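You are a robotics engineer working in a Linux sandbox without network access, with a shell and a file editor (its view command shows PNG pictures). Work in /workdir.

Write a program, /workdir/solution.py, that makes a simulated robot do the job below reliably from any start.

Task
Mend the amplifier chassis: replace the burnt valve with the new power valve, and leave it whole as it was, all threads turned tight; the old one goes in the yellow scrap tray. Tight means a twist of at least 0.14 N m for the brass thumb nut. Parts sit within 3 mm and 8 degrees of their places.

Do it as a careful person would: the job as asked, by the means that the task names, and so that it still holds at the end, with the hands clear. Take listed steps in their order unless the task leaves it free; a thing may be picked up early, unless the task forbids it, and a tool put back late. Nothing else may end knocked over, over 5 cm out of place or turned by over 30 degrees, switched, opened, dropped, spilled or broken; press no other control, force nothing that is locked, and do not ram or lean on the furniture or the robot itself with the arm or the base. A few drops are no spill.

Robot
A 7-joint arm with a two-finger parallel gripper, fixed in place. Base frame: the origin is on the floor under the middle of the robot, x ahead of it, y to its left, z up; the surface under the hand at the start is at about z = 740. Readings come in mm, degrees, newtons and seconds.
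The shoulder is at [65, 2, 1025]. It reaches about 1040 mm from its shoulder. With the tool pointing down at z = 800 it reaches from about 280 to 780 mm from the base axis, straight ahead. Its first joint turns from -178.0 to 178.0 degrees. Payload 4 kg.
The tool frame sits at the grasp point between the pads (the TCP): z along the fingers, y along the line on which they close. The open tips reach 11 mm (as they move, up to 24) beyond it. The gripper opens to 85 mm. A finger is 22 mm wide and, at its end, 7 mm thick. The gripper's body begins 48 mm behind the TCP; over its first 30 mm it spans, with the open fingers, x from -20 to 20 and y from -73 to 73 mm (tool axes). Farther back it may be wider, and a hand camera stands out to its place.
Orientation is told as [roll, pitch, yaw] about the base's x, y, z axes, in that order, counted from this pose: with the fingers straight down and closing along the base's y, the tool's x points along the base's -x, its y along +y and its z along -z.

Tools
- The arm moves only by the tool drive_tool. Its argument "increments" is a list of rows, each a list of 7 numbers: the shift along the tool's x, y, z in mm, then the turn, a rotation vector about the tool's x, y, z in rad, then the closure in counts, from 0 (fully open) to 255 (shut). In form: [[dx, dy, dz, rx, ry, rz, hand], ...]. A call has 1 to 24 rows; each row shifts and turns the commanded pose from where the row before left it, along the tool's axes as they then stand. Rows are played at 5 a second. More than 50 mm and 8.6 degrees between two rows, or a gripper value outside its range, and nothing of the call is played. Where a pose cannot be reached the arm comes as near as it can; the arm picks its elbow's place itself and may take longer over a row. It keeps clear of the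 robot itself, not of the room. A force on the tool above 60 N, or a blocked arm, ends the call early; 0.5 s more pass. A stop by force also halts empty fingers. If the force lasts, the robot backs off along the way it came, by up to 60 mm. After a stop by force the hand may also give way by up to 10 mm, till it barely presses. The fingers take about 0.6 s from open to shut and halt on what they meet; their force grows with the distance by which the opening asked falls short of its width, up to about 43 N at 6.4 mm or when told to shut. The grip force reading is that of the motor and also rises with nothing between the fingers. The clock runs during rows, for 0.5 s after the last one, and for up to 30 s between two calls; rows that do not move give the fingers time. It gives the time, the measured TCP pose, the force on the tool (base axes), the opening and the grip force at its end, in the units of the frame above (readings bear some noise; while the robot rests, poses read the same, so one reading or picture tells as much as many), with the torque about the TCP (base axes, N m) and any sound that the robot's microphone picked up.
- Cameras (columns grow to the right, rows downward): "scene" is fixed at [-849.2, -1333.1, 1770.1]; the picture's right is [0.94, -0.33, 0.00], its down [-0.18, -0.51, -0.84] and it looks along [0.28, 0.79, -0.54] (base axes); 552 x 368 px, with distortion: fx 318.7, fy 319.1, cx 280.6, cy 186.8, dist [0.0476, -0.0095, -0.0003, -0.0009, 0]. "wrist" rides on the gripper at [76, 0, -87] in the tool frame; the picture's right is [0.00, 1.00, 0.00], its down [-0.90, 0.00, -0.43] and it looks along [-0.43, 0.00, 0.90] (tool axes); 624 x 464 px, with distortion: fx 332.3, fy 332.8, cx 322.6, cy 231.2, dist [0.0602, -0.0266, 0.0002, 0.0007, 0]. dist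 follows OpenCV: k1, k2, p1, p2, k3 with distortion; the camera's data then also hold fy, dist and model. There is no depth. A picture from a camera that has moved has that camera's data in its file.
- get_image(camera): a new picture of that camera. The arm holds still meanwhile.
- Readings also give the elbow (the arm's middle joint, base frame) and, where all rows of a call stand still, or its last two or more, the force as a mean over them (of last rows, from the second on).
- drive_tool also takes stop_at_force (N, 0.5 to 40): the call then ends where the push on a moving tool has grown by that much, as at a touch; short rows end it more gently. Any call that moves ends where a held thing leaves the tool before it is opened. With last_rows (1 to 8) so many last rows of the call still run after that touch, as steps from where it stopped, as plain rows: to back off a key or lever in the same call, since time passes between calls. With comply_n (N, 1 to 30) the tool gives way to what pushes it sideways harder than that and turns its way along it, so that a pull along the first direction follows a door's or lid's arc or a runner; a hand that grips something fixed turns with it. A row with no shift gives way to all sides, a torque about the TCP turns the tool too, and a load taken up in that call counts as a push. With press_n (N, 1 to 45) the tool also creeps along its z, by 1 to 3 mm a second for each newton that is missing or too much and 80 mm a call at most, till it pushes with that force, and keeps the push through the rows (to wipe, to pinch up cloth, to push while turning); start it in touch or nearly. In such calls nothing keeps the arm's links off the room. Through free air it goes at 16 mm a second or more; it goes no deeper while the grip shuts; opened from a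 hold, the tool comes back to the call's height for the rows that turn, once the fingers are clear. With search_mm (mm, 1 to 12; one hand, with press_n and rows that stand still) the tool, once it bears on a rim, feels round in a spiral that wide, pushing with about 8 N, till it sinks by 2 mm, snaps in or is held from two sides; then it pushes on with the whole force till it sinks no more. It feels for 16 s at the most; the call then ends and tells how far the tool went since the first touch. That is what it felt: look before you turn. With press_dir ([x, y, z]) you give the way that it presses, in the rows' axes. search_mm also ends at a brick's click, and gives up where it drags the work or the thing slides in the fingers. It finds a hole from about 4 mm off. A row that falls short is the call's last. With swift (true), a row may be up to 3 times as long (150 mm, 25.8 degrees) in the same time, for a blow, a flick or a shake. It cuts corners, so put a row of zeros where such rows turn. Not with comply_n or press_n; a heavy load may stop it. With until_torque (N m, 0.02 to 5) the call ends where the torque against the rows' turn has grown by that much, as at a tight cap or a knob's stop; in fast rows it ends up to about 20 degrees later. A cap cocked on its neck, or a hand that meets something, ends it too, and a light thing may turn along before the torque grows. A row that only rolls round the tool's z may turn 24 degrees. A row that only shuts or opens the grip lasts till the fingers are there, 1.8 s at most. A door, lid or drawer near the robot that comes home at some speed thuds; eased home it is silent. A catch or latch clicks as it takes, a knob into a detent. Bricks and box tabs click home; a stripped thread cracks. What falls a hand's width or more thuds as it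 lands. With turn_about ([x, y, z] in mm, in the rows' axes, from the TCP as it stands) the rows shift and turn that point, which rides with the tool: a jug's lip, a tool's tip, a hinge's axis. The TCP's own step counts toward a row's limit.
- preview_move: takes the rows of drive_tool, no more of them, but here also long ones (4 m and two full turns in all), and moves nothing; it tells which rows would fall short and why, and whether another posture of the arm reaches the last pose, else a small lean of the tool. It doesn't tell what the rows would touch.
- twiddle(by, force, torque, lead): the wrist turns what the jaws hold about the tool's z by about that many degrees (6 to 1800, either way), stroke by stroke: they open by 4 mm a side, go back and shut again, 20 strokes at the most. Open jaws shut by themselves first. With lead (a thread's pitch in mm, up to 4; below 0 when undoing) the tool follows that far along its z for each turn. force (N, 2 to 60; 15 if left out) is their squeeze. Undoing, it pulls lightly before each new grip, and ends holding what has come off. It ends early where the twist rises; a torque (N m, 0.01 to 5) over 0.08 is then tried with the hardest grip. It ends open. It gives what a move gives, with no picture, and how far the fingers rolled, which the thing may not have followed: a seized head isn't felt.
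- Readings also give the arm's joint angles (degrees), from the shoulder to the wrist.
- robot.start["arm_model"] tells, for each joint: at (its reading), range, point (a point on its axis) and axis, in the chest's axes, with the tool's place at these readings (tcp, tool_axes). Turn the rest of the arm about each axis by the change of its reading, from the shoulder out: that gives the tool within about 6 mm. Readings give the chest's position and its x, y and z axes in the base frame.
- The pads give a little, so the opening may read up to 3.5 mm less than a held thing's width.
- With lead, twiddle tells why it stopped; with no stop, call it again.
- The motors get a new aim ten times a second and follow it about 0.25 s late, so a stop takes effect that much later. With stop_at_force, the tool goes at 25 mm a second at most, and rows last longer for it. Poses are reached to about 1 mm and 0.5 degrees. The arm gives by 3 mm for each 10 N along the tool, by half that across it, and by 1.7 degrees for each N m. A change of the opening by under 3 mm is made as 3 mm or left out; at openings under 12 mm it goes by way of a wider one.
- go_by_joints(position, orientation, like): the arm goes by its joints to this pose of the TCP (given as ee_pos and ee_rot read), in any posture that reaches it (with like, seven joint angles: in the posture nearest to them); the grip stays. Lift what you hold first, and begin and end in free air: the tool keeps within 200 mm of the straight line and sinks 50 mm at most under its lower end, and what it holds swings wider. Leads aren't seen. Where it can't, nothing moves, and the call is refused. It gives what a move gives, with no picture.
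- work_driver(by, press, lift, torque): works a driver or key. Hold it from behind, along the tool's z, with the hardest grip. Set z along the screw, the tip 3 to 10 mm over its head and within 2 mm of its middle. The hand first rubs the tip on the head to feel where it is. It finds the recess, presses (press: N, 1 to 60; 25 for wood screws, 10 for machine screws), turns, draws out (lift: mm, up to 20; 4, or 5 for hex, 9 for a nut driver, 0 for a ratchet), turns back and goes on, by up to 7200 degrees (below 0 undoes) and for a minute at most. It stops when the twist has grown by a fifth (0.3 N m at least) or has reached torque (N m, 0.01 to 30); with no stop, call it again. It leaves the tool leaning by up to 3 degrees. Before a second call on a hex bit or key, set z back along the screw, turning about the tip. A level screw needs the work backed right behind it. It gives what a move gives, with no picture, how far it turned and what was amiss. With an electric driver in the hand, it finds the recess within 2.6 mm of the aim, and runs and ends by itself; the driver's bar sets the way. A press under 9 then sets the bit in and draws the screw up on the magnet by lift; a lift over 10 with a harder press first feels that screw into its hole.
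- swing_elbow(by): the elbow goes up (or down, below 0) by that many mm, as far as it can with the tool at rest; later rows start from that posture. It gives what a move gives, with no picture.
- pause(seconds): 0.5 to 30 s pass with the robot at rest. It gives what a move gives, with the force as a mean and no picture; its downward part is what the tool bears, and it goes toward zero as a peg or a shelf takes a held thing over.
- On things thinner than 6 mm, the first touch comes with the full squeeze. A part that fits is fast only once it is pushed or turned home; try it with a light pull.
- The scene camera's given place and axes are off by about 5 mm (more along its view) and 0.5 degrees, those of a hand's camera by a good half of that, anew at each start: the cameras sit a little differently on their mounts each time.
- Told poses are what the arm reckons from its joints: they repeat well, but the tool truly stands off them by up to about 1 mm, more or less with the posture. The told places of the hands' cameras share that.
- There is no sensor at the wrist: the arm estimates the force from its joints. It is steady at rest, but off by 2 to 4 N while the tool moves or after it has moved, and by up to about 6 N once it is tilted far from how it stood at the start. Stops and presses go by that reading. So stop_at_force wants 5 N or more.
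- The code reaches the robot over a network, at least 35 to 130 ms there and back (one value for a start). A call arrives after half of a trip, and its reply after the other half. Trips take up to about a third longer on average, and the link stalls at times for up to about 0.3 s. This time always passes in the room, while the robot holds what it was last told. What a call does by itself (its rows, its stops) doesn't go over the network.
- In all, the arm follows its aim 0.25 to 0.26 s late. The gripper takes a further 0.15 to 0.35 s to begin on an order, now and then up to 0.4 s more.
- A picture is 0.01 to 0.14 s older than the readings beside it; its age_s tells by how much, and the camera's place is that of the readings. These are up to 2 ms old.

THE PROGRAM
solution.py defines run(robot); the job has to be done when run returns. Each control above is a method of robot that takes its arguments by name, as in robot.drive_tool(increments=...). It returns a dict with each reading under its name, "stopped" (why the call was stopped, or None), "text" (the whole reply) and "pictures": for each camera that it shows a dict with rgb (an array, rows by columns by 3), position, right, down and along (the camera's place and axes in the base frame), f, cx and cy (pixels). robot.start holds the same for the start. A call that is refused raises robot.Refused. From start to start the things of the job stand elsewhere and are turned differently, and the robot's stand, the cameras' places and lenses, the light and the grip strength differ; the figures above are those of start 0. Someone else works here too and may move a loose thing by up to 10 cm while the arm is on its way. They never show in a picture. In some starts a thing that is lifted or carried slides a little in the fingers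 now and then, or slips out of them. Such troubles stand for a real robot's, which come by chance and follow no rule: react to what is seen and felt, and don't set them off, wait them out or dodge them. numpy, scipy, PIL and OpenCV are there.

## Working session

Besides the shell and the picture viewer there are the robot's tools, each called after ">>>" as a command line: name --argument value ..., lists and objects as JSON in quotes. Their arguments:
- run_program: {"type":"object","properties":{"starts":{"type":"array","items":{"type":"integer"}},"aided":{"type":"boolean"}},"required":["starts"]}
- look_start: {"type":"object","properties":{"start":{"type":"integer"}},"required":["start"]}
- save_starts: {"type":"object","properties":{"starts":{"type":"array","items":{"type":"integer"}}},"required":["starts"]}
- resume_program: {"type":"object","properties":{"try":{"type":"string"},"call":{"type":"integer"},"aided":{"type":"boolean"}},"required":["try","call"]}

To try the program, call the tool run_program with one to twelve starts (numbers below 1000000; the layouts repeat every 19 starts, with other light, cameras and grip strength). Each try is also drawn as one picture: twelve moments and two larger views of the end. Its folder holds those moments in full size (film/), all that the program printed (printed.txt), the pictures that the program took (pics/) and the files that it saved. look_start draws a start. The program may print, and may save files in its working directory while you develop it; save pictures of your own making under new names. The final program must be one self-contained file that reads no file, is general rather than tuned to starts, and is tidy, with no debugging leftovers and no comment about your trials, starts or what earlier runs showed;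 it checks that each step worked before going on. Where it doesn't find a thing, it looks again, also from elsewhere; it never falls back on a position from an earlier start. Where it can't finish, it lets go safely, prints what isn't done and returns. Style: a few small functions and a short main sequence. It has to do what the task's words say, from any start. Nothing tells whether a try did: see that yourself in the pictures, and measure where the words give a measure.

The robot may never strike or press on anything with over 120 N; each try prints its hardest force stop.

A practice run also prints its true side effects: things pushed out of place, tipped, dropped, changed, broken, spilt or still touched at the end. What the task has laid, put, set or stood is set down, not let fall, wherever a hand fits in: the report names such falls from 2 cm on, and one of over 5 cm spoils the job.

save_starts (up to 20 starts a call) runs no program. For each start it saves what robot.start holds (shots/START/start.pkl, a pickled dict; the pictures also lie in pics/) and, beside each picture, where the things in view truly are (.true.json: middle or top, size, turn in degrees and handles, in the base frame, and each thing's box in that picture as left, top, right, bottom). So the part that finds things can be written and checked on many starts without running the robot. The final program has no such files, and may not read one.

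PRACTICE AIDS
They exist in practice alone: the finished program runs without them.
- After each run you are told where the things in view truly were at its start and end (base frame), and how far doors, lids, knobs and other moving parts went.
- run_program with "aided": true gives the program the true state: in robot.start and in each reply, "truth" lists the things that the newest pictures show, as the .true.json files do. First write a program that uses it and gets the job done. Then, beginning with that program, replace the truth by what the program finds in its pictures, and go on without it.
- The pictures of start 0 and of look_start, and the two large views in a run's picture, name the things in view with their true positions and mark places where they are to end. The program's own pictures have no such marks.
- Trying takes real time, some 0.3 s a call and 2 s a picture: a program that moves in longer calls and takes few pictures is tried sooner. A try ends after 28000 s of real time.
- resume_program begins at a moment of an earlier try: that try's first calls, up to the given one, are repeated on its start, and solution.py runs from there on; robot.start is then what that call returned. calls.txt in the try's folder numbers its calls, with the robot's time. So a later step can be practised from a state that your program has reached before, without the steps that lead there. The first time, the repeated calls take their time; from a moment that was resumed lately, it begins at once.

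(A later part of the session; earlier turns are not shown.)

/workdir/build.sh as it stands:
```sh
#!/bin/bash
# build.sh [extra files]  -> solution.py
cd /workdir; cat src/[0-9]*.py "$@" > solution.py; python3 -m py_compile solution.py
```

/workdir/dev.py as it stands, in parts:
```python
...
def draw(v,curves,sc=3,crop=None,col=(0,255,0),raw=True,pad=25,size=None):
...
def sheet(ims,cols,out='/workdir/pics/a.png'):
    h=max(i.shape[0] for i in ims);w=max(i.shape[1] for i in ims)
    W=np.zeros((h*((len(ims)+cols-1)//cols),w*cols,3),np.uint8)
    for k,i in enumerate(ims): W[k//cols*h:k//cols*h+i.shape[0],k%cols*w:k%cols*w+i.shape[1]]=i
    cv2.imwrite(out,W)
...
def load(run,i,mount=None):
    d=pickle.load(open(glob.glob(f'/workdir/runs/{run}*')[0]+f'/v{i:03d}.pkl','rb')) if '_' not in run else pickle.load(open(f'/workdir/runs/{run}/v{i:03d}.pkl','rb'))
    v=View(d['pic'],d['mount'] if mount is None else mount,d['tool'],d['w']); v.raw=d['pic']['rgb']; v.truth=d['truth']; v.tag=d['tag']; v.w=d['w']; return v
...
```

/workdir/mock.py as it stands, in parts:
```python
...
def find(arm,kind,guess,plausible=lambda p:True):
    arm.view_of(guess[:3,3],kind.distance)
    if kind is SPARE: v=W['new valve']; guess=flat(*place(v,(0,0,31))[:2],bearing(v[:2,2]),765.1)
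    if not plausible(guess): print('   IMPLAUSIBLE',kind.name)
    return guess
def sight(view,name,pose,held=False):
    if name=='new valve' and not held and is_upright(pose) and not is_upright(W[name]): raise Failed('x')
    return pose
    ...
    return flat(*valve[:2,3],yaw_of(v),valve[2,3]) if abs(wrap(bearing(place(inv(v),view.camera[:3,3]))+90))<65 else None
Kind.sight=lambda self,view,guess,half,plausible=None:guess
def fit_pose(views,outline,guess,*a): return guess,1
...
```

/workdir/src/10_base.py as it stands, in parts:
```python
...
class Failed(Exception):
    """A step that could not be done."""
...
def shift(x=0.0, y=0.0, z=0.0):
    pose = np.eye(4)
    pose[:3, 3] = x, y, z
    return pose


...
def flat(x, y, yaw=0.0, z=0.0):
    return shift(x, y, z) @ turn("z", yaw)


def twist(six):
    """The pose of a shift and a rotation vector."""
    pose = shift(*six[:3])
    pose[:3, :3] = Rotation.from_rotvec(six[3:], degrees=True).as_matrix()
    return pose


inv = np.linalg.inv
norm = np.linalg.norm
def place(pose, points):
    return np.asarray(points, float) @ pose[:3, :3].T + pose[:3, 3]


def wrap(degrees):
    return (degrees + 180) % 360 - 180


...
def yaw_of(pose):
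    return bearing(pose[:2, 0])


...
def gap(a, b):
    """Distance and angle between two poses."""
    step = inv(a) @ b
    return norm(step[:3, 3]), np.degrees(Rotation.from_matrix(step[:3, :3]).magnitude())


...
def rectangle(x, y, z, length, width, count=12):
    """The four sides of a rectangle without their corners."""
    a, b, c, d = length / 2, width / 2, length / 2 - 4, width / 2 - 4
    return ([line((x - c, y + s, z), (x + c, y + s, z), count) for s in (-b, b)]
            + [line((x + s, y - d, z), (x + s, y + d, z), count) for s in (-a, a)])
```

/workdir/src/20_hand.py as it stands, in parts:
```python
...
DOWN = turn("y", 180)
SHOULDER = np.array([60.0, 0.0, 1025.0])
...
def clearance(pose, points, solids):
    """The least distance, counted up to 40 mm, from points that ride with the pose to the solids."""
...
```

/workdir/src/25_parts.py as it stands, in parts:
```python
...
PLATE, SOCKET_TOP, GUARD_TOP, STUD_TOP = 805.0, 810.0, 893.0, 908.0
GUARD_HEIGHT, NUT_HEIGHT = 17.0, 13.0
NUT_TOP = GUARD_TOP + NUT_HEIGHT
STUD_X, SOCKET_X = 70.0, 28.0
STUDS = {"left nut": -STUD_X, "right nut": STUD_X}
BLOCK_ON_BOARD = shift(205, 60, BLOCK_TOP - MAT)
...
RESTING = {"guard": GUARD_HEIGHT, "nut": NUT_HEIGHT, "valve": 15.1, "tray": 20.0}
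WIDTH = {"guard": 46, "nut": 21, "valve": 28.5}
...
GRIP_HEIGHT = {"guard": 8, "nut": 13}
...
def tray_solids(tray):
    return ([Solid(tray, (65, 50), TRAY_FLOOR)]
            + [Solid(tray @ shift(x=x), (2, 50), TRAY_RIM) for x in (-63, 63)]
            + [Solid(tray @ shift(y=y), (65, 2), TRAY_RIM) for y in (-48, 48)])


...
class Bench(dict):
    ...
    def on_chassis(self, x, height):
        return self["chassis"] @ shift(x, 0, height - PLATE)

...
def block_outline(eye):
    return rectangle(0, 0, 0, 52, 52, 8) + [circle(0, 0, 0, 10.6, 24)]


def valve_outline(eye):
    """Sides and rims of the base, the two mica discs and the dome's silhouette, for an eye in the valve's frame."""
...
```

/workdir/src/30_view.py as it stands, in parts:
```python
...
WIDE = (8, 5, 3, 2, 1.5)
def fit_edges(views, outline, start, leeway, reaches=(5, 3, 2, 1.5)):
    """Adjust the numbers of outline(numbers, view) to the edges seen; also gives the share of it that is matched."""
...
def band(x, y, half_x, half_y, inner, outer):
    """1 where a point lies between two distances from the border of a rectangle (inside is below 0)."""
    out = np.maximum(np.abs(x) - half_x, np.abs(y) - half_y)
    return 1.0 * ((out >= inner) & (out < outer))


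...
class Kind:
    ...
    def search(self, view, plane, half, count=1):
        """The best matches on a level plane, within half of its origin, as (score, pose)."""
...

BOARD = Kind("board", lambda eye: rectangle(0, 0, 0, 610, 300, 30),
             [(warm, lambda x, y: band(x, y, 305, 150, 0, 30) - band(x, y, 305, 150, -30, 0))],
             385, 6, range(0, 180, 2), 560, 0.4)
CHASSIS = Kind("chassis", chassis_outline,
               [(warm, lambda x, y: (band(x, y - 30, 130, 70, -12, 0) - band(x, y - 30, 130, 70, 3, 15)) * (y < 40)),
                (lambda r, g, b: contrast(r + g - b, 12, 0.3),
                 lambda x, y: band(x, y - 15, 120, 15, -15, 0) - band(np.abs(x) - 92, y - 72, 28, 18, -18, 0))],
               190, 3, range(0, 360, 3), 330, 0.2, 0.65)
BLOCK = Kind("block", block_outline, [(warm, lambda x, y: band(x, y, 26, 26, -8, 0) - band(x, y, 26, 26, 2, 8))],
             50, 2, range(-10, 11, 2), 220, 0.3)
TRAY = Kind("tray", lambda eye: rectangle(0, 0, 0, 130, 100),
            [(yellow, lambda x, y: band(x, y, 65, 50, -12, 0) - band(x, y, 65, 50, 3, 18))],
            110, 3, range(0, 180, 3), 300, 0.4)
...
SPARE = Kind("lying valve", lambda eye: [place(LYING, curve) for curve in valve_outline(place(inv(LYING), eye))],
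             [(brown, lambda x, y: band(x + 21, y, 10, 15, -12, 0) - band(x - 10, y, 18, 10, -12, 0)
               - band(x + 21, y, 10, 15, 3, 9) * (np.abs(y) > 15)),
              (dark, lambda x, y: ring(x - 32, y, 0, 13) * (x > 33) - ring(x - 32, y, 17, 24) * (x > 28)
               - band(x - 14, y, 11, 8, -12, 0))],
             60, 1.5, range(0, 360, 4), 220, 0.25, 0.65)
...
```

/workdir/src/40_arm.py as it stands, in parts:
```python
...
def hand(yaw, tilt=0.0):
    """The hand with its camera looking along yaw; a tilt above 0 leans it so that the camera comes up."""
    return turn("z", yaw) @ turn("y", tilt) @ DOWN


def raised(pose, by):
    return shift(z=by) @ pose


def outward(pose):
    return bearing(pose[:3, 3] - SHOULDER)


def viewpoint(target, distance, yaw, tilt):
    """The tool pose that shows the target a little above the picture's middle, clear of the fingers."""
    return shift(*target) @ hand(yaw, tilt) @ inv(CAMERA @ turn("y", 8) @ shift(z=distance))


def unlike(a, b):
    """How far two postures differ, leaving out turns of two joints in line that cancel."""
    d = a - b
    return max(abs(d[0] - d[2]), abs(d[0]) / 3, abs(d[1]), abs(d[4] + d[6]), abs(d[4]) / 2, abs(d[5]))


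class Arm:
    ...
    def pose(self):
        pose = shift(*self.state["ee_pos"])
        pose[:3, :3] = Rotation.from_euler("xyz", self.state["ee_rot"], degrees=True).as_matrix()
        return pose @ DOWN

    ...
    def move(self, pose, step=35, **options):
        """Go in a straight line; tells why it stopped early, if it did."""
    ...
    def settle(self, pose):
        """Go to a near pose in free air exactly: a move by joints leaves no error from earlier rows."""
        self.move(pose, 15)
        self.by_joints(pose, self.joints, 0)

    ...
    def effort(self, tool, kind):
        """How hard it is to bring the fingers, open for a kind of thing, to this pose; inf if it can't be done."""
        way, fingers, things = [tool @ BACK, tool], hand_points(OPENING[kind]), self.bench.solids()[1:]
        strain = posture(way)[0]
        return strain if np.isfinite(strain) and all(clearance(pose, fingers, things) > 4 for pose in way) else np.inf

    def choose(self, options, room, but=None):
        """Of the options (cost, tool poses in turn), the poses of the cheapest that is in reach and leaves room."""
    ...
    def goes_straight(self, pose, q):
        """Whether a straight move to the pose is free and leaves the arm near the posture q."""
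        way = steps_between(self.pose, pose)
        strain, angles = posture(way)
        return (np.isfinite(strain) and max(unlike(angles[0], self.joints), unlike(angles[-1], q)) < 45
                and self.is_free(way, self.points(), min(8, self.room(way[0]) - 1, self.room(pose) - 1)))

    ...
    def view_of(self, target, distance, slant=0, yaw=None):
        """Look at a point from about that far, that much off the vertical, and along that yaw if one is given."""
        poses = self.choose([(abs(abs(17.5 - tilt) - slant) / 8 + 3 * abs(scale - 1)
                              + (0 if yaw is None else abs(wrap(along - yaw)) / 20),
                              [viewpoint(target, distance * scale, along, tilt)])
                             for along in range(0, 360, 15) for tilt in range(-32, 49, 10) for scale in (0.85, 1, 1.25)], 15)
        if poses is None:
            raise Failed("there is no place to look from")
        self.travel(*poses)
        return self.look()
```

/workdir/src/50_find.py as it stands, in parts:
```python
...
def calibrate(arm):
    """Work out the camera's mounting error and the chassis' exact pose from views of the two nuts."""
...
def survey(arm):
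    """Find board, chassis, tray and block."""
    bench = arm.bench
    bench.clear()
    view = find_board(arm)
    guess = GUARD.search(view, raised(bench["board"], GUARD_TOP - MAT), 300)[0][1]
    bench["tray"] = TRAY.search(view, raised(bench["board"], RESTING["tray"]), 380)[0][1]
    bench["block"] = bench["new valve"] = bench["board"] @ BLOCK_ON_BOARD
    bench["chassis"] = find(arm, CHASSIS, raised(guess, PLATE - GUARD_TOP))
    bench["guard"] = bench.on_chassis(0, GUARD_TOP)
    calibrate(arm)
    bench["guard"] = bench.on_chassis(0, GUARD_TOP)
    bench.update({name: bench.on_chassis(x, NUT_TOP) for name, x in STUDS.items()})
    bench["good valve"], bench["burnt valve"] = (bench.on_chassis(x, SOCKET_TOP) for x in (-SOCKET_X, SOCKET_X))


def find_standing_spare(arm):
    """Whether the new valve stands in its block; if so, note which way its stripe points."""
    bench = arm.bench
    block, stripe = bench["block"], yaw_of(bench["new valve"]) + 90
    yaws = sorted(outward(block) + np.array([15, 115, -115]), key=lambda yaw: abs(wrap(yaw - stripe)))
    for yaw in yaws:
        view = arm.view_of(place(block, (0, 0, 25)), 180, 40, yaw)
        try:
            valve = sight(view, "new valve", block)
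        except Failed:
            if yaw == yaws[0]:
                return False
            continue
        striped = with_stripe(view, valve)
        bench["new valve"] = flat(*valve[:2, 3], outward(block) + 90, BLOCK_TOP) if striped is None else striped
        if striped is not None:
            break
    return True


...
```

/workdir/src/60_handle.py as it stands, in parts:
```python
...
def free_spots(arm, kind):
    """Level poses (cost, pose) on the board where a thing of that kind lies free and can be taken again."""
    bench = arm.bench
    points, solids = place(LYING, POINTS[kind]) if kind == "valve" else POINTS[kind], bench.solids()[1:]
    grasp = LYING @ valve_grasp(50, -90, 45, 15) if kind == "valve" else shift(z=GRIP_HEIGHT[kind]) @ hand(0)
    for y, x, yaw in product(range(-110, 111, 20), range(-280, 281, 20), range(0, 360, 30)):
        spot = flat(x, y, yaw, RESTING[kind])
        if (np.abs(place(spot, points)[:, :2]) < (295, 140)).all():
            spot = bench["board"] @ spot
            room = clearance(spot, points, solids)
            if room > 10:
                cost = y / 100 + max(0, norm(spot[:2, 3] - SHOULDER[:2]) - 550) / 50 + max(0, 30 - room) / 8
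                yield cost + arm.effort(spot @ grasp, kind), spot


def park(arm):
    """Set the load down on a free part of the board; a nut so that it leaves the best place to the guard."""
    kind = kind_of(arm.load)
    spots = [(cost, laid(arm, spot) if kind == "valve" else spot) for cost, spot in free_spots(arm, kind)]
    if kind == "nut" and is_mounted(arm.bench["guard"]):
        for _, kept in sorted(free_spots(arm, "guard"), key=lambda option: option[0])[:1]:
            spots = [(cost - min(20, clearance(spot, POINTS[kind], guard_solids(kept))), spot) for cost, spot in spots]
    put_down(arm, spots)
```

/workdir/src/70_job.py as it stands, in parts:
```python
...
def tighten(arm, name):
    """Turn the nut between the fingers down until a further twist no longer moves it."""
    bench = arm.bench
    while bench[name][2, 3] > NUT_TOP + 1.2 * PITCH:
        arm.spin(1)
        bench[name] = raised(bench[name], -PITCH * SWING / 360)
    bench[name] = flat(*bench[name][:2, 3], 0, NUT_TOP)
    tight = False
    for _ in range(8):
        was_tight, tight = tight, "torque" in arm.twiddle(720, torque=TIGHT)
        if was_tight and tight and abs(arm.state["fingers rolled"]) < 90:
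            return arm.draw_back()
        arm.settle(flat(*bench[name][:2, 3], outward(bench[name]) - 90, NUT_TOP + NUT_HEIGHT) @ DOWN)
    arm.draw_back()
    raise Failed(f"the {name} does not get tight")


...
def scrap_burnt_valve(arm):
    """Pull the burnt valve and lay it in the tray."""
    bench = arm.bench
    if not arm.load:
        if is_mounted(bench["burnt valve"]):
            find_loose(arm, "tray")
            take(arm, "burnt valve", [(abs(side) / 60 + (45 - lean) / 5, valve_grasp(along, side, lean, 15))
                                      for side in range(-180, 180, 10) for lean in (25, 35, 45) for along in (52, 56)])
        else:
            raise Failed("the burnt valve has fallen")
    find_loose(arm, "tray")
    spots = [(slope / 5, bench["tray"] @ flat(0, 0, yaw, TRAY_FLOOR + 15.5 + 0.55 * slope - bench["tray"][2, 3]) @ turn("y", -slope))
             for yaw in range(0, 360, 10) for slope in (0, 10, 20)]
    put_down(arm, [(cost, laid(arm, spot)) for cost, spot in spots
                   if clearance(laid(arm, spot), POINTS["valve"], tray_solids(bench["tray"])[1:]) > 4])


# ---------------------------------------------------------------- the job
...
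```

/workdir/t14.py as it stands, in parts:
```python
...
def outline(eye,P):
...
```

```bash
cd /workdir && cat > t24.py <<'EOF'
from dev import *
ims=[]
for run,i in (('017_start0',8),('017_start8',8),('017_start8',16),('017_start8',17),('017_start8',18),('017_start8',22)):
    v=load(run,i); d=pickle.load(open(f'runs/{run}/v{i:03d}.pkl','rb')); blk=d['bench']['block']
    print(run,i,'block',blk[:3,3],'mount',d['mount'],[ (t['name'],t['centre']) for t in v.truth if t['name'] in('power valve','amplifier board') and t['centre'][2]<820])
    p,q=fit_pose([v],valve_outline,blk,(3,3,0,0,0,0),(12,*WIDE)); print('  ',p[:3,3],q, BLOCK.search(v,blk,30)[0][0],BLOCK.search(v,blk,30)[0][1][:3,3])
    ims.append(draw(v,[place(blk,c) for c in block_outline(0)]+[place(p,c) for c in valve_outline(place(inv(p),v.camera[:3,3]))],size=420,pad=60))
sheet(ims,3)
EOF
python3 t24.py
```

```text
017_start0 8 block [ 514.68 -404.86  766.5 ] mount [ 3.61 -4.76 -1.91 -0.35 -0.1   0.1 ] [('power valve', [510.0, -415.0, 798.0]), ('amplifier board', [450.0, -210.0, 753.0])]
   [ 514.82 -410.2   766.5 ] 0.4305555555555556 0.7621386051177979 [ 508.7  -414.87  766.5 ]
017_start8 8 block [762.33 226.89 766.5 ] mount [ 0.41 -0.02 -0.34 -0.43 -0.28  0.07] [('power valve', [809.0, 246.0, 765.0]), ('amplifier board', [572.0, 329.0, 753.0])]
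   [765.22 228.67 766.5 ] 0.2777777777777778 0.8985437750816345 [758.11 225.4  766.5 ]
017_start8 16 block [758.81 226.81 766.5 ] mount [ 0.41 -0.02 -0.34 -0.43 -0.28  0.07] [('power valve', [758.0, 227.0, 798.0]), ('amplifier board', [572.0, 329.0, 753.0])]
   [758.52 228.13 766.5 ] 0.8611111111111112 0.719322919845581 [755.97 223.99 766.5 ]
017_start8 17 block [758.81 226.81 766.5 ] mount [ 0.41 -0.02 -0.34 -0.43 -0.28  0.07] [('power valve', [758.0, 227.0, 798.0]), ('amplifier board', [572.0, 329.0, 753.0])]
   [759.02 226.09 766.5 ] 0.5416666666666666 0.8170896172523499 [758.81 226.81 766.5 ]
017_start8 18 block [758.81 226.81 766.5 ] mount [ 0.41 -0.02 -0.34 -0.43 -0.28  0.07] [('power valve', [758.0, 227.0, 798.0]), ('amplifier board', [572.0, 329.0, 753.0])]
   [758.74 228.33 766.5 ] 0.9444444444444444 0.6015662550926208 [758.8  223.98 766.5 ]
017_start8 22 block [759.33 227.21 766.5 ] mount [ 0.41 -0.02 -0.34 -0.43 -0.28  0.07] [('power valve', [759.0, 226.0, 798.0]), ('amplifier board', [572.0, 329.0, 753.0])]
   [759.85 226.78 766.5 ] 0.8333333333333334 0.7321239709854126 [756.5  224.38 766.5 ]
```

View /workdir/pics/a.png

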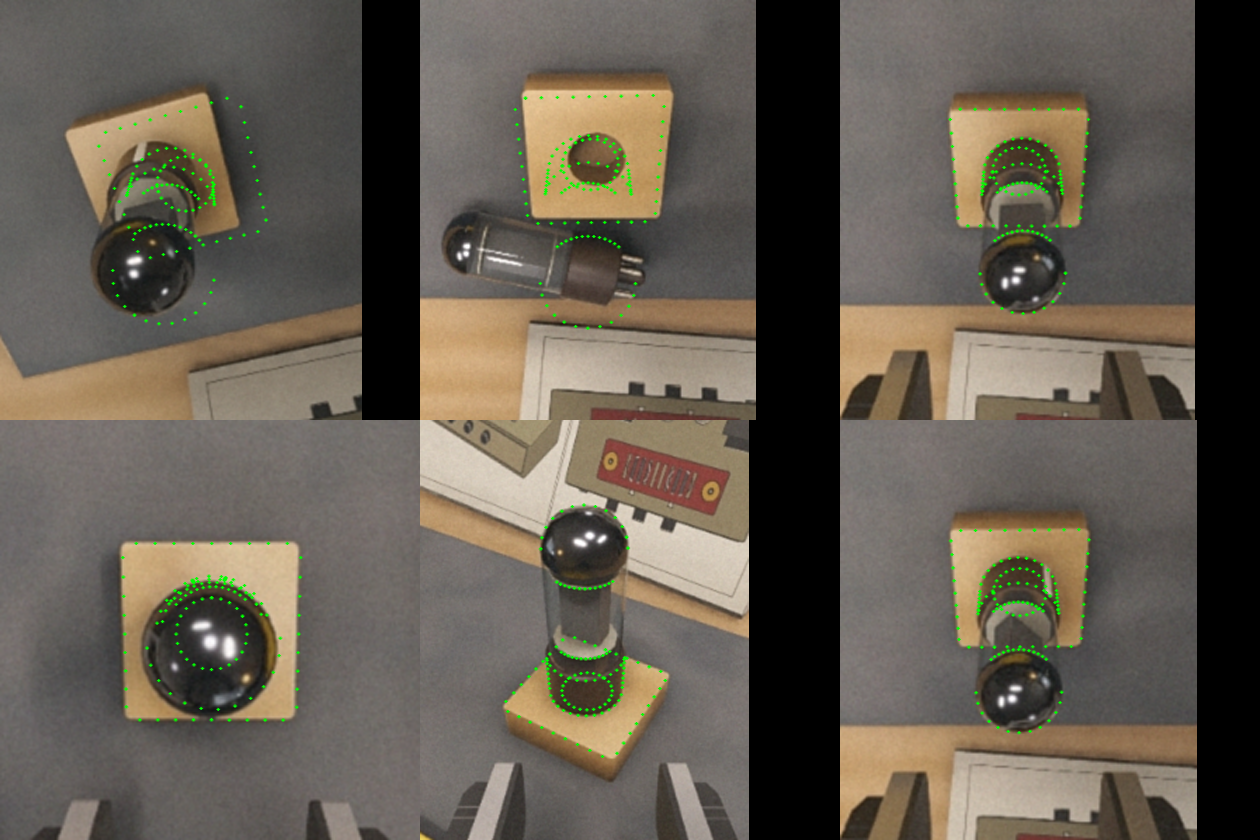

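```bash
cd /workdir && python3 - <<'EOF'
p='src/40_arm.py'; s=open(p).read()
s=s.replace('''def viewpoint(target, distance, yaw, tilt):
    """The tool pose that shows the target a little above the picture's middle, clear of the fingers."""
    return shift(*target) @ hand(yaw, tilt) @''','''def viewpoint(target, distance, yaw, slant):
    """The tool pose that shows the target a little above the picture's middle, clear of the fingers."""
    return shift(*target) @ hand(yaw, -slant) @''')
i=s.index('        poses = self.choose([(abs(abs(17.5')
j=s.index('        if poses is None:\n            raise Failed("there is no place to look from")')
s=s[:i]+'''        poses = self.choose([(abs(off - slant) / 8 + 3 * abs(scale - 1) + (yaw is not None and abs(wrap(along - yaw)) / 20),
                              [viewpoint(target, distance * scale, along, off)])
                             for along, off, scale in product(range(0, 360, 15), range(-20, 51, 10), (0.85, 1, 1.25))], 15)
'''+s[j:]
s=s.replace('''        return (np.isfinite(strain) and max(unlike(angles[0], self.joints), unlike(angles[-1], q)) < 45
''','''        return (np.isfinite(strain) and gap(self.pose, pose)[1] < 55
                and max(unlike(angles[0], self.joints), unlike(angles[-1], q)) < 45
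''')
s=s.replace('''"""Whether a straight move to the pose is free and leaves the arm near the posture q."""''','''"""Whether a straight move to the pose is free and leaves the arm near the posture q; big turns swing the elbow."""''')
open(p,'w').write(s)

p='src/50_find.py'; s=open(p).read()
i=s.index('    bench["tray"] = TRAY.search'); j=s.index('def find_standing_spare')
s=s[:i]+'''    bench["chassis"] = find(arm, CHASSIS, raised(guess, PLATE - GUARD_TOP))
    bench["guard"] = bench.on_chassis(0, GUARD_TOP)
    calibrate(arm)
    bench["guard"] = bench.on_chassis(0, GUARD_TOP)
    bench.update({name: bench.on_chassis(x, NUT_TOP) for name, x in STUDS.items()})
    bench["good valve"], bench["burnt valve"] = (bench.on_chassis(x, SOCKET_TOP) for x in (-SOCKET_X, SOCKET_X))
    view.camera = view.told @ twist(arm.mount)
    bench["board"] = fit_pose([view], BOARD.outline, bench["board"], (10, 10, 0, 0, 0, 3), WIDE)[0]
    bench["tray"] = TRAY.search(view, raised(bench["board"], RESTING["tray"]), 380)[0][1]
    bench["block"] = bench["new valve"] = bench["board"] @ BLOCK_ON_BOARD


'''+s[j:]
s=s.replace('''        try:
            valve = sight(view, "new valve", block)
''','''        score, seen = BLOCK.search(view, block, 20)[0]
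        try:
            valve = sight(view, "new valve", seen if score > BLOCK.least else block)
''')
open(p,'w').write(s)

p='src/70_job.py'; s=open(p).read()
s=s.replace('''        arm.settle(flat(*bench[name][:2, 3], outward(bench[name]) - 90, NUT_TOP + NUT_HEIGHT) @ DOWN)
''','''        if arm.width < WIDTH["nut"] / 2:
            break
        arm.move(raised(arm.pose, NUT_TOP + GRIP_HEIGHT["nut"] - arm.pose[2, 3]))
''')
s=s.replace('''tray_solids(bench["tray"])[1:]) > 4])
''','''tray_solids(bench["tray"])[1:]) > 4])
    arm.view_of(bench["tray"][:3, 3], SPARE.distance)
''')
open(p,'w').write(s)
EOF
cat > t25.py <<'EOF'
from dev import *
for run in ('017_start0','017_start8'):
    d=pickle.load(open(f'runs/{run}/v008.pkl','rb')); v=load(run,1,d['mount']); b=d['bench']['board']
    n,q=fit_pose([v],BOARD.outline,b,(10,10,0,0,0,3),WIDE); print(b[:2,3],n[:2,3],yaw_of(n),q,(n@BLOCK_ON_BOARD)[:2,3],TRAY.search(v,raised(n,20),380)[0][1][:2,3])
EOF
python3 t25.py; (python3 mock.py 13 > m1.txt &); python3 mock.py 4 | cut -c1-300; sleep 15; cut -c1-300 m1.txt
```

```text
[ 454.13 -200.02] [ 453.68 -203.2 ] -89.88169377900977 0.5887850467289719 [ 514.1  -408.08] [ 376.14 -428.37]
[573.27 326.3 ] [568.6  332.92] -44.13306735519452 0.5514018691588785 [757.52 233.23] [671.47 124.44]Traceback (most recent call last):
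  File "/workdir/mock.py", line 91, in <module>
    try: run(r)
         ~~~^^^
  File "solution.py", line 1381, in run
    hands_clear(arm)
        ~~~~~~~^^^^^
  File "solution.py", line 1350, in attempt
    with suppress(Failed):
           ^^^^^^^^^
  File "solution.py", line 1173, in ready_spare
    elif plan_grasp(arm, "new valve", grasps) is None:
    ^^^^^^^^^^^^^^^
  File "solution.py", line 970, in find_spare
  File "solution.py", line 953, in find_standing_spare
    except Failed:
    
  File "solution.py", line 496, in search
    colours = np.log(view.colours(place(plane, np.dstack([x, y, 0 * x]))) + 8).transpose(2, 0, 1)
                     ^^^^^^^^^^^^
AttributeError: 'V' object has no attribute 'colours'
Traceback (most recent call last):
  File "/workdir/mock.py", line 91, in <module>
    try: run(r)
         ~~~^^^
  File "solution.py", line 1381, in run
    hands_clear(arm)
        ~~~~~~~^^^^^
  File "solution.py", line 1350, in attempt
    with suppress(Failed):
           ^^^^^^^^^
  File "solution.py", line 1173, in ready_spare
    elif plan_grasp(arm, "new valve", grasps) is None:
    ^^^^^^^^^^^^^^^
  File "solution.py", line 970, in find_spare
  File "solution.py", line 953, in find_standing_spare
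    except Failed:
    
  File "solution.py", line 496, in search
    colours = np.log(view.colours(place(plane, np.dstack([x, y, 0 * x]))) + 8).transpose(2, 0, 1)
                     ^^^^^^^^^^^^
AttributeError: 'V' object has no attribute 'colours'
```

```bash
cd /workdir && cat > t25.py <<'EOF'
from dev import *
ims=[]
for run in ('017_start0','017_start8'):
    d=pickle.load(open(f'runs/{run}/v008.pkl','rb')); v=load(run,1); b=d['bench']['board']
    n,q=fit_pose([v],BOARD.outline,b,(10,10,0,0,0,3),WIDE); print(q)
    ims.append(draw(v,[place(n,c) for c in BOARD.outline(0)],sc=1.3,crop=(0,0,624,464)))
sheet(ims,2)
EOF
python3 t25.py
```

```text
0.5740740740740741
0.5963302752293578
```

View /workdir/pics/a.png

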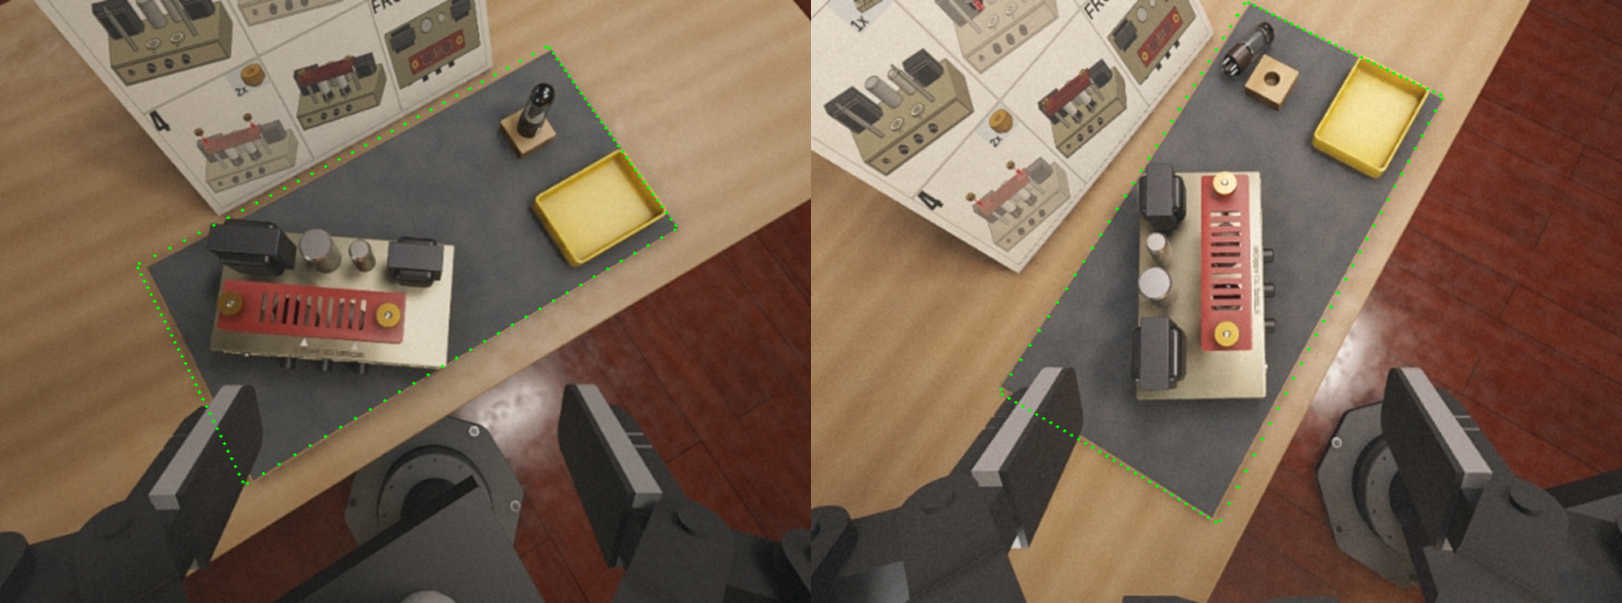

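```bash
cd /workdir && cat > t26.py <<'EOF'
from dev import *
for run in ('017_start0','017_start8'):
  d=pickle.load(open(f'runs/{run}/v008.pkl','rb')); b=d['bench']['board']
  for i in (0,1,2,3):
    v=load(run,i,d['mount'])
    for z in (750,742):
        f=lambda n,view:[place(b@flat(n[0],n[1],n[2],z-750),c) for c in rectangle(0,0,0,n[3],n[4],30)]
        n,q=fit_edges([v],f,[0,0,0,600,290],np.array([20,20,3,30,30]),(12,*WIDE)); print(run,i,z,(b@flat(*n[:3]))[:2,3],yaw_of(b@flat(*n[:3])).round(1),n[3:],round(q,2))
EOF
python3 t26.py
```

```text
017_start0 0 750 [ 452.18 -212.75] -89.9 [605.1  293.86] 0.97
017_start0 0 742 [ 454.88 -203.91] -89.9 [590.94 298.9 ] 0.91
017_start0 1 750 [ 458.93 -207.59] -89.8 [600.93 310.51] 0.9
017_start0 1 742 [ 451.83 -208.73] -89.9 [610.04 296.48] 0.97
017_start0 2 750 [ 451.97 -203.88] -89.8 [595.64 292.07] 0.94
017_start0 2 742 [ 453.38 -202.91] -89.8 [596.73 298.51] 0.93
017_start0 3 750 [ 451.65 -204.97] -89.9 [594.42 292.6 ] 0.96
017_start0 3 742 [ 452.99 -203.69] -89.9 [595.86 298.48] 0.97
017_start8 0 750 [571.53 326.91] -45.9 [598.04 300.12] 0.91
017_start8 0 742 [578.52 330.49] -45.9 [600.64 304.76] 0.9
017_start8 1 750 [570.63 330.3 ] -45.1 [601.53 292.48] 0.92
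017_start8 1 742 [573.13 329.66] -45.1 [610.48 296.91] 0.92
017_start8 2 750 [571.24 328.65] -45.1 [603.5  292.39] 0.97
017_start8 2 742 [570.69 330.88] -45.1 [605.7  298.66] 0.99
017_start8 3 750 [571.47 328.68] -45.1 [603.33 292.56] 0.99
017_start8 3 742 [570.61 330.93] -45.2 [605.79 298.45] 1.0
```

```bash
cd /workdir && cat > t27.py <<'EOF'
from dev import *
B=flat(571.5,329,-45,750)
ims=[]
for i in (39,40,12,13,18,44):
    v=load('017_start8',i)
    ims.append(draw(v,[place(B@shift(z=-10),c) for c in rectangle(0,0,0,610,300,100)],sc=1,crop=(0,0,624,464)))
sheet(ims,3)
EOF
python3 t27.py
```

```text
(no output)
```

View /workdir/pics/a.png

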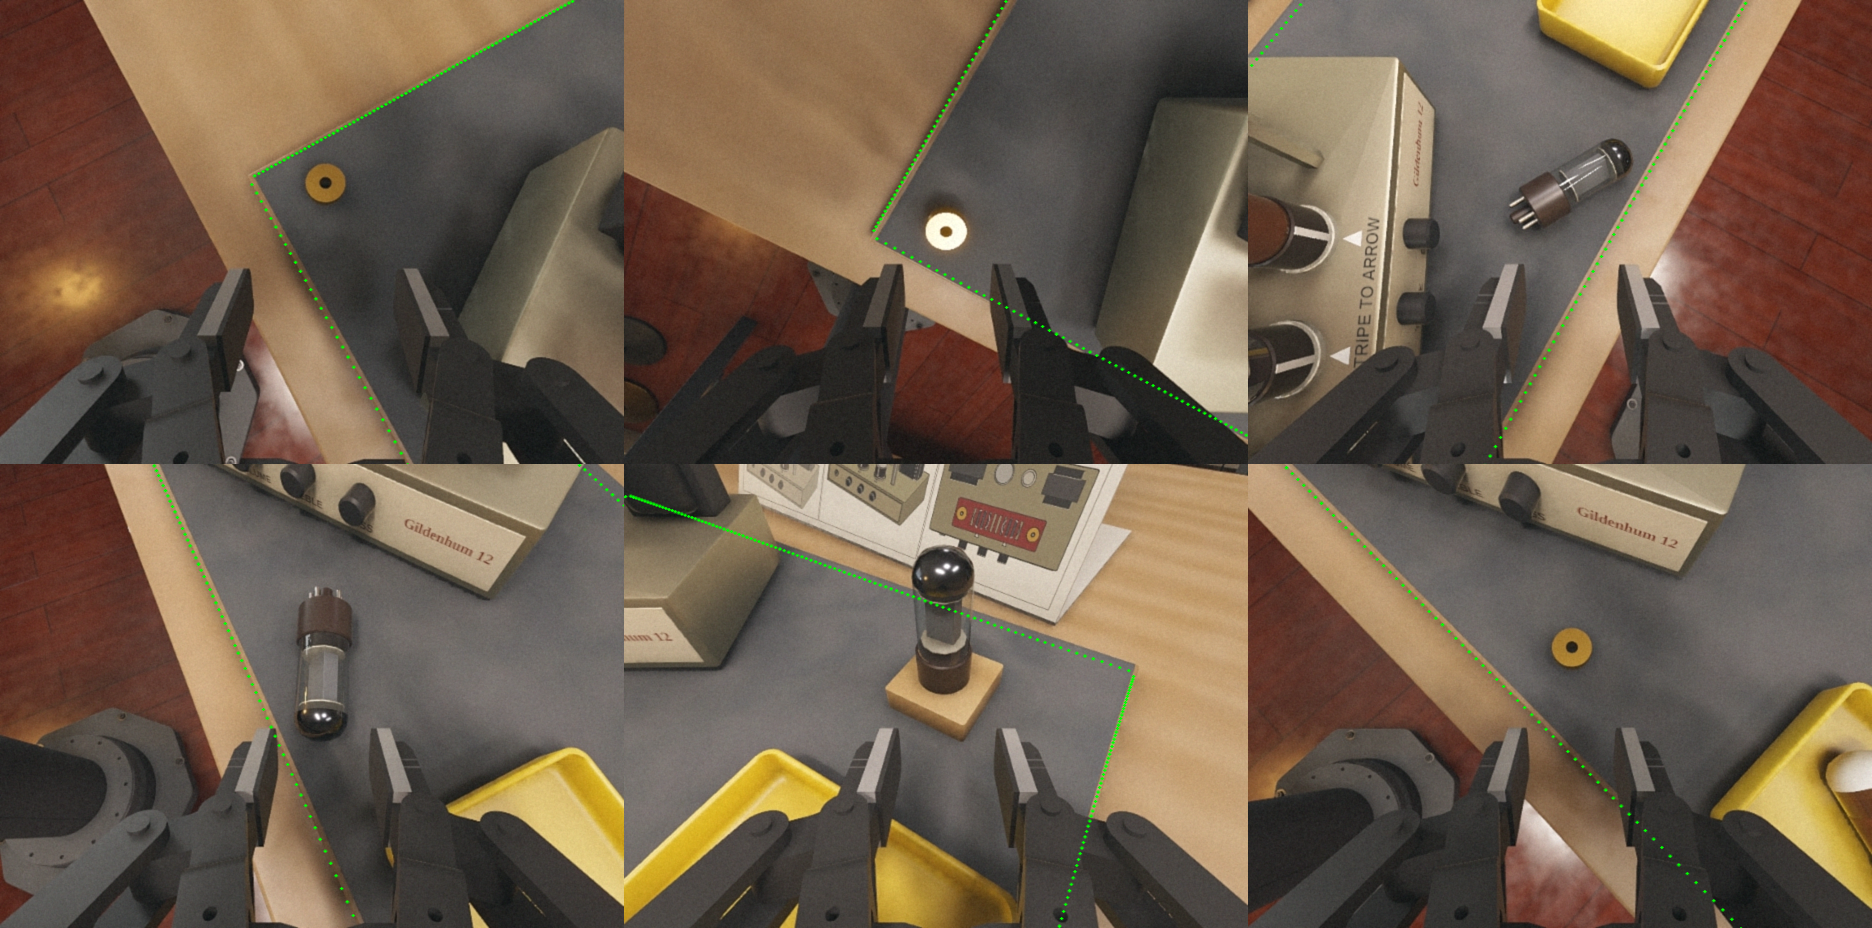

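```bash
cd /workdir && python3 - <<'EOF'
p='src/30_view.py'; s=open(p).read()
s=s.replace('rectangle(0, 0, 0, 610, 300, 30)','rectangle(0, 0, 0, 602, 292, 30)').replace('band(x, y, 305, 150, 0, 30) - band(x, y, 305, 150, -30, 0)','band(x, y, 301, 146, 0, 30) - band(x, y, 301, 146, -30, 0)')
open(p,'w').write(s)
p='src/50_find.py'; s=open(p).read()
s=s.replace('''    view.camera = view.told @ twist(arm.mount)
    bench["board"] = fit_pose([view], BOARD.outline, bench["board"], (10, 10, 0, 0, 0, 3), WIDE)[0]
''','')
open(p,'w').write(s)
p='src/60_handle.py'; s=open(p).read()
i=s.index('        if (np.abs(place(spot, points)'); j=s.index('def park')
s=s[:i]+'''        inside = np.min((305, 150) - np.abs(place(spot, points)[:, :2]))
        spot = bench["board"] @ spot
        room = min(inside, clearance(spot, points, solids)) if inside > 10 else 0
        if room > 10:
            cost = max(0, norm(spot[:2, 3] - SHOULDER[:2]) - 550) / 50 + (40 - room) / 10
            yield cost + arm.effort(spot @ grasp, kind), spot


'''+s[j:]
open(p,'w').write(s)
p='mock.py'; s=open(p).read()
s=s.replace("Kind.sight=lambda","Kind.search=lambda self,view,guess,half,count=1:[(1,guess)]\nKind.sight=lambda")
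open(p,'w').write(s)
EOF
python3 t25.py; (python3 mock.py 13 7 16 > m1.txt &); python3 mock.py 4 8 1 | cut -c1-300; sleep 15; cut -c1-300 m1.txt; ./build.sh devtail.py
```

```text
0.822429906542056
0.9357798165137615
The amplifier is mended.
4 sim 601 calls 191 cpu 33 put left(140,30)t0 | put right(-120,-90)t0 | put guard(20,-90)t0 | take burnt lean45 tilt45 | put burnt(192,-80)t37 | take new lean20 tilt20 | put new(-15,31)t20 | put guard(-43,30)t0
The amplifier is mended.
8 sim 656 calls 229 cpu 50 take new lean92 tilt20 | put new(53,-75)t0 | take new lean45 tilt47 | put new(205,60)t45 | put left(-240,-90)t0 | put right(100,-50)t0 | put guard(60,-110)t0 | take burnt lean45 tilt45 | put burnt(253,-75)t37 | take new lean20 tilt20 | put new(-39,-15)t20 | put guard(-63,-
The amplifier is mended.
1 sim 651 calls 221 cpu 40 take new lean55 tilt38 | put new(205,60)t55 | put left(-180,-90)t0 | put right(-240,-90)t0 | put guard(-200,30)t0 | take burnt lean45 tilt45 | put burnt(212,-47)t27 | take new lean15 tilt15 | put new(14,-59)t15 | put guard(-13,-51)t0
The amplifier is mended.
13 sim 671 calls 234 cpu 40 take new lean92 tilt25 | put new(45,-43)t0 | take new lean45 tilt47 | put new(205,60)t45 | put left(20,-110)t0 | put right(80,-110)t0 | put guard(80,30)t0 | take burnt lean45 tilt45 | put burnt(252,-70)t37 | take new lean20 tilt20 | put new(-116,-47)t20 | put guard(-143,-
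The amplifier is mended.
7 sim 578 calls 194 cpu 42 put left(-240,-90)t0 | put right(-260,-30)t0 | put guard(40,-110)t0 | take burnt lean45 tilt45 | put burnt(252,-70)t37 | take new lean25 tilt25 | put new(-43,-9)t25 | put guard(-69,-20)t0
The amplifier is mended.
16 sim 669 calls 234 cpu 38 take new lean92 tilt25 | put new(107,-75)t0 | take new lean45 tilt47 | put new(205,60)t45 | put left(20,-90)t0 | put right(-20,-110)t0 | put guard(100,-30)t0 | take burnt lean45 tilt45 | put burnt(252,-70)t37 | take new lean35 tilt35 | put new(-68,-20)t35 | put guard(-90,
```

>>> run_program --starts '[13,1,16,4,17,21]' --aided true

```text
start 13: the program ran to its end; ended at 552 s after 204 calls; force stops 0; side effects: va valve1 is still touched; picture: runs/018_start13/film.png
truly, at the start (base frame, mm): amplifier chassis middle [384.0, -478.0, 829.0], turned -143.0 degrees; red valve guard middle [370.0, -460.0, 885.0], turned -143.0 degrees; power valve middle [392.0, -443.0, 841.0], turned -143.0 degrees; power valve middle [215.0, -837.0, 765.0], turned 81.0 degrees; brass thumb nut middle [426.0, -417.0, 900.0], turned -143.0 degrees; brass thumb nut middle [314.0, -502.0, 900.0], turned -143.0 degrees; burnt valve middle [348.0, -477.0, 841.0], turned -143.0 degrees; yellow scrap tray inside top [97.0, -705.0, 754.0], turned -133.0 degrees
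truly, at the end (base frame, mm): amplifier chassis middle [384.0, -478.0, 829.0], turned -143.0 degrees; red valve guard middle [370.0, -460.0, 885.0], turned -143.0 degrees; power valve middle [392.0, -443.0, 841.0], turned -143.0 degrees; power valve middle [198.0, -777.0, 839.0], turned 166.0 degrees; burnt valve middle [348.0, -477.0, 841.0], turned -143.0 degrees; yellow scrap tray inside top [97.0, -705.0, 754.0], turned -133.0 degrees; yellow scrap tray middle [97.0, -705.0, 762.0], turned -133.0 degrees; amplifier board middle [303.0, -593.0, 753.0], turned -133.0 degrees; amplifier leaflet middle [534.0, -764.0, 873.0], turned -136.0 degrees
Trouble: the new valve does not go into its block.
Trouble: the new valve does not go into its block.
Trouble: the new valve does not go into its block.
Trouble: the new valve does not go into its block.
Not done: stand the new valve ready; take off the left nut; take off the right nut; take off the guard; find the burnt valve; put the burnt valve in the tray; plug in the new valve; put the guard back; tighten the left nut; tighten the right nut.

start 1: the program ran to its end; ended at 828 s after 265 calls; force stops 0; side effects: none; picture: runs/018_start1/film.png
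truly, at the start (base frame, mm): amplifier chassis middle [253.0, 487.0, 829.0], turned -16.0 degrees; red valve guard middle [247.0, 465.0, 885.0], turned -16.0 degrees; power valve middle [220.0, 473.0, 841.0], turned -16.0 degrees; power valve middle [460.0, 620.0, 765.0], turned 100.0 degrees; brass thumb nut middle [314.0, 446.0, 900.0], turned -16.0 degrees; burnt valve middle [274.0, 458.0, 841.0], turned -16.0 degrees; yellow scrap tray inside top [482.0, 441.0, 754.0], turned 0.0 degrees; yellow scrap tray middle [482.0, 441.0, 762.0], turned 0.0 degrees
truly, at the end (base frame, mm): amplifier chassis middle [253.0, 487.0, 829.0], turned -16.0 degrees; red valve guard middle [247.0, 465.0, 885.0], turned -16.0 degrees; power valve middle [220.0, 472.0, 841.0], turned -16.0 degrees; power valve middle [274.0, 457.0, 841.0], turned -16.0 degrees; brass thumb nut middle [180.0, 484.0, 900.0], turned 20.0 degrees; brass thumb nut middle [314.0, 446.0, 900.0], turned -175.0 degrees; burnt valve middle [482.0, 438.0, 769.0], turned 11.0 degrees; yellow scrap tray inside top [482.0, 441.0, 754.0], turned 0.0 degrees; amplifier board middle [261.0, 517.0, 753.0], turned 0.0 degrees; yellow scrap tray middle [482.0, 441.0, 762.0], turned 0.0 degrees; amplifier leaflet middle [162.0, 829.0, 873.0], turned 5.0 degrees
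The amplifier is mended.

start 16: the program ran to its end; ended at 756 s after 286 calls; force stops 0; side effects: va valve1 is still touched; picture: runs/018_start16/film.png
truly, at the start (base frame, mm): amplifier chassis middle [547.0, -414.0, 829.0], turned -97.0 degrees; red valve guard middle [525.0, -412.0, 885.0], turned -97.0 degrees; power valve middle [528.0, -384.0, 841.0], turned -97.0 degrees; power valve middle [408.0, -757.0, 765.0], turned 88.0 degrees; burnt valve middle [521.0, -440.0, 841.0], turned -97.0 degrees; yellow scrap tray inside top [278.0, -606.0, 754.0], turned -135.0 degrees
truly, at the end (base frame, mm): amplifier chassis middle [547.0, -415.0, 829.0], turned -97.0 degrees; red valve guard middle [397.0, -555.0, 759.0], turned 135.0 degrees; power valve middle [527.0, -385.0, 841.0], turned -97.0 degrees; power valve middle [523.0, -391.0, 1000.0], turned -10.0 degrees; brass thumb nut middle [396.0, -470.0, 756.0], turned -128.0 degrees; burnt valve middle [282.0, -602.0, 769.0], turned -35.0 degrees; yellow scrap tray inside top [278.0, -606.0, 754.0], turned -135.0 degrees; amplifier board middle [488.0, -502.0, 753.0], turned -135.0 degrees; amplifier leaflet middle [749.0, -649.0, 873.0], turned -129.0 degrees; yellow scrap tray middle [278.0, -606.0, 762.0], turned -135.0 degrees
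truly, parts that move: brown carton right bottom flap turns from 90 (shut) to 0 (open) degrees: 1 at the start, 1 to 1 on the way, 1 at the end; brown carton left bottom flap turns from 90 (shut) to 0 (open) degrees: -1.1 at the start, -1.1 to -1.1 on the way, -1.1 at the end
Trouble: the burnt valve is not where it should be.
Trouble: the new valve does not go into its socket.
Trouble: no place for the new valve is in reach.
Trouble: no place for the new valve is in reach.
Trouble: no place for the new valve is in reach.
Not done: plug in the new valve; put the guard back; tighten the left nut; tighten the right nut.

start 4: the program ran to its end; ended at 126 s after 47 calls; force stops 0; side effects: none; picture: runs/018_start4/film.png
truly, at the start (base frame, mm): amplifier chassis middle [471.0, -506.0, 829.0], turned -178.0 degrees; red valve guard middle [470.0, -484.0, 885.0], turned -178.0 degrees; power valve middle [498.0, -482.0, 841.0], turned -178.0 degrees; power valve middle [223.0, -514.0, 798.0], turned -180.0 degrees; brass thumb nut middle [540.0, -481.0, 900.0], turned -178.0 degrees; brass thumb nut middle [400.0, -486.0, 900.0], turned -178.0 degrees; burnt valve middle [442.0, -485.0, 841.0], turned -178.0 degrees; yellow scrap tray inside top [205.0, -379.0, 754.0], turned -180.0 degrees; yellow scrap tray middle [205.0, -379.0, 762.0], turned -180.0 degrees
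truly, at the end (base frame, mm): amplifier chassis middle [471.0, -506.0, 829.0], turned -178.0 degrees; red valve guard middle [470.0, -484.0, 885.0], turned -178.0 degrees; power valve middle [498.0, -482.0, 841.0], turned -178.0 degrees; power valve middle [223.0, -514.0, 798.0], turned -180.0 degrees; brass thumb nut middle [540.0, -481.0, 900.0], turned -178.0 degrees; brass thumb nut middle [400.0, -486.0, 900.0], turned -178.0 degrees; burnt valve middle [442.0, -485.0, 841.0], turned -178.0 degrees; yellow scrap tray inside top [205.0, -379.0, 754.0], turned -180.0 degrees; amplifier board middle [427.0, -454.0, 753.0], turned -180.0 degrees; amplifier leaflet middle [447.0, -726.0, 873.0], turned -179.0 degrees; yellow scrap tray middle [205.0, -379.0, 762.0], turned -180.0 degrees
Trouble: the chassis was not found.
Trouble: the chassis was not found.
Trouble: the chassis was not found.
Trouble: the chassis was not found.
Not done: find the things; stand the new valve ready; take off the left nut; take off the right nut; take off the guard; find the burnt valve; put the burnt valve in the tray; plug in the new valve; put the guard back; tighten the left nut; tighten the right nut.

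start 17: the program ran to its end; ended at 214 s after 84 calls; force stops 0; side effects: va valve1 is still touched; va valve1 does not stay where it was left; picture: runs/018_start17/film.png
truly, at the start (base frame, mm): amplifier chassis middle [404.0, 425.0, 829.0], turned -50.0 degrees; red valve guard middle [386.0, 411.0, 885.0], turned -50.0 degrees; power valve middle [368.0, 432.0, 841.0], turned -50.0 degrees; power valve middle [660.0, 254.0, 765.0], turned 42.0 degrees; brass thumb nut middle [431.0, 357.0, 900.0], turned -50.0 degrees; burnt valve middle [404.0, 389.0, 841.0], turned -50.0 degrees; yellow scrap tray inside top [536.0, 116.0, 754.0], turned -47.0 degrees
truly, at the end (base frame, mm): amplifier chassis middle [381.0, 424.0, 828.0], turned -60.0 degrees; red valve guard middle [362.0, 412.0, 884.0], turned -60.0 degrees; power valve middle [529.0, 262.0, 789.0], turned 91.0 degrees; brass thumb nut middle [396.0, 352.0, 899.0], turned -60.0 degrees; yellow scrap tray inside top [536.0, 116.0, 753.0], turned -47.0 degrees; yellow scrap tray middle [536.0, 116.0, 761.0], turned -47.0 degrees; amplifier board middle [439.0, 330.0, 753.0], turned -47.0 degrees; amplifier leaflet middle [625.0, 534.0, 873.0], turned -44.0 degrees
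Trouble: the new valve is not where it should be.
Trouble: the new valve is not where it should be.
Trouble: the new valve is not where it should be.
Trouble: the new valve is not where it should be.
Not done: stand the new valve ready; take off the left nut; take off the right nut; take off the guard; find the burnt valve; put the burnt valve in the tray; plug in the new valve; put the guard back; tighten the left nut; tighten the right nut.

start 21: the program ran to its end; ended at 149 s after 57 calls; force stops 0; side effects: none; picture: runs/018_start21/film.png
truly, at the start (base frame, mm): amplifier chassis middle [313.0, -285.0, 829.0], turned -157.0 degrees; red valve guard middle [305.0, -264.0, 885.0], turned -157.0 degrees; power valve middle [330.0, -253.0, 841.0], turned -157.0 degrees; power valve middle [162.0, -557.0, 798.0], turned -133.0 degrees; brass thumb nut middle [369.0, -237.0, 900.0], turned -157.0 degrees; brass thumb nut middle [240.0, -291.0, 900.0], turned -157.0 degrees; burnt valve middle [279.0, -275.0, 841.0], turned -157.0 degrees; yellow scrap tray inside top [51.0, -478.0, 754.0], turned -133.0 degrees; yellow scrap tray middle [51.0, -478.0, 762.0], turned -133.0 degrees; amplifier board middle [257.0, -366.0, 753.0], turned -133.0 degrees
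truly, at the end (base frame, mm): amplifier chassis middle [313.0, -285.0, 829.0], turned -157.0 degrees; red valve guard middle [305.0, -264.0, 885.0], turned -157.0 degrees; power valve middle [330.0, -253.0, 841.0], turned -157.0 degrees; power valve middle [162.0, -557.0, 798.0], turned -133.0 degrees; brass thumb nut middle [369.0, -237.0, 900.0], turned -157.0 degrees; brass thumb nut middle [240.0, -291.0, 900.0], turned -157.0 degrees; burnt valve middle [279.0, -275.0, 841.0], turned -157.0 degrees; yellow scrap tray inside top [51.0, -478.0, 754.0], turned -133.0 degrees; amplifier board middle [257.0, -366.0, 753.0], turned -133.0 degrees; amplifier leaflet middle [446.0, -570.0, 873.0], turned -136.0 degrees; yellow scrap tray middle [51.0, -478.0, 762.0], turned -133.0 degrees
Trouble: the chassis was not found.
Trouble: the chassis was not found.
Trouble: the chassis was not found.
Trouble: the chassis was not found.
Not done: find the things; stand the new valve ready; take off the left nut; take off the right nut; take off the guard; find the burnt valve; put the burnt valve in the tray; plug in the new valve; put the guard back; tighten the left nut; tighten the right nut.
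```

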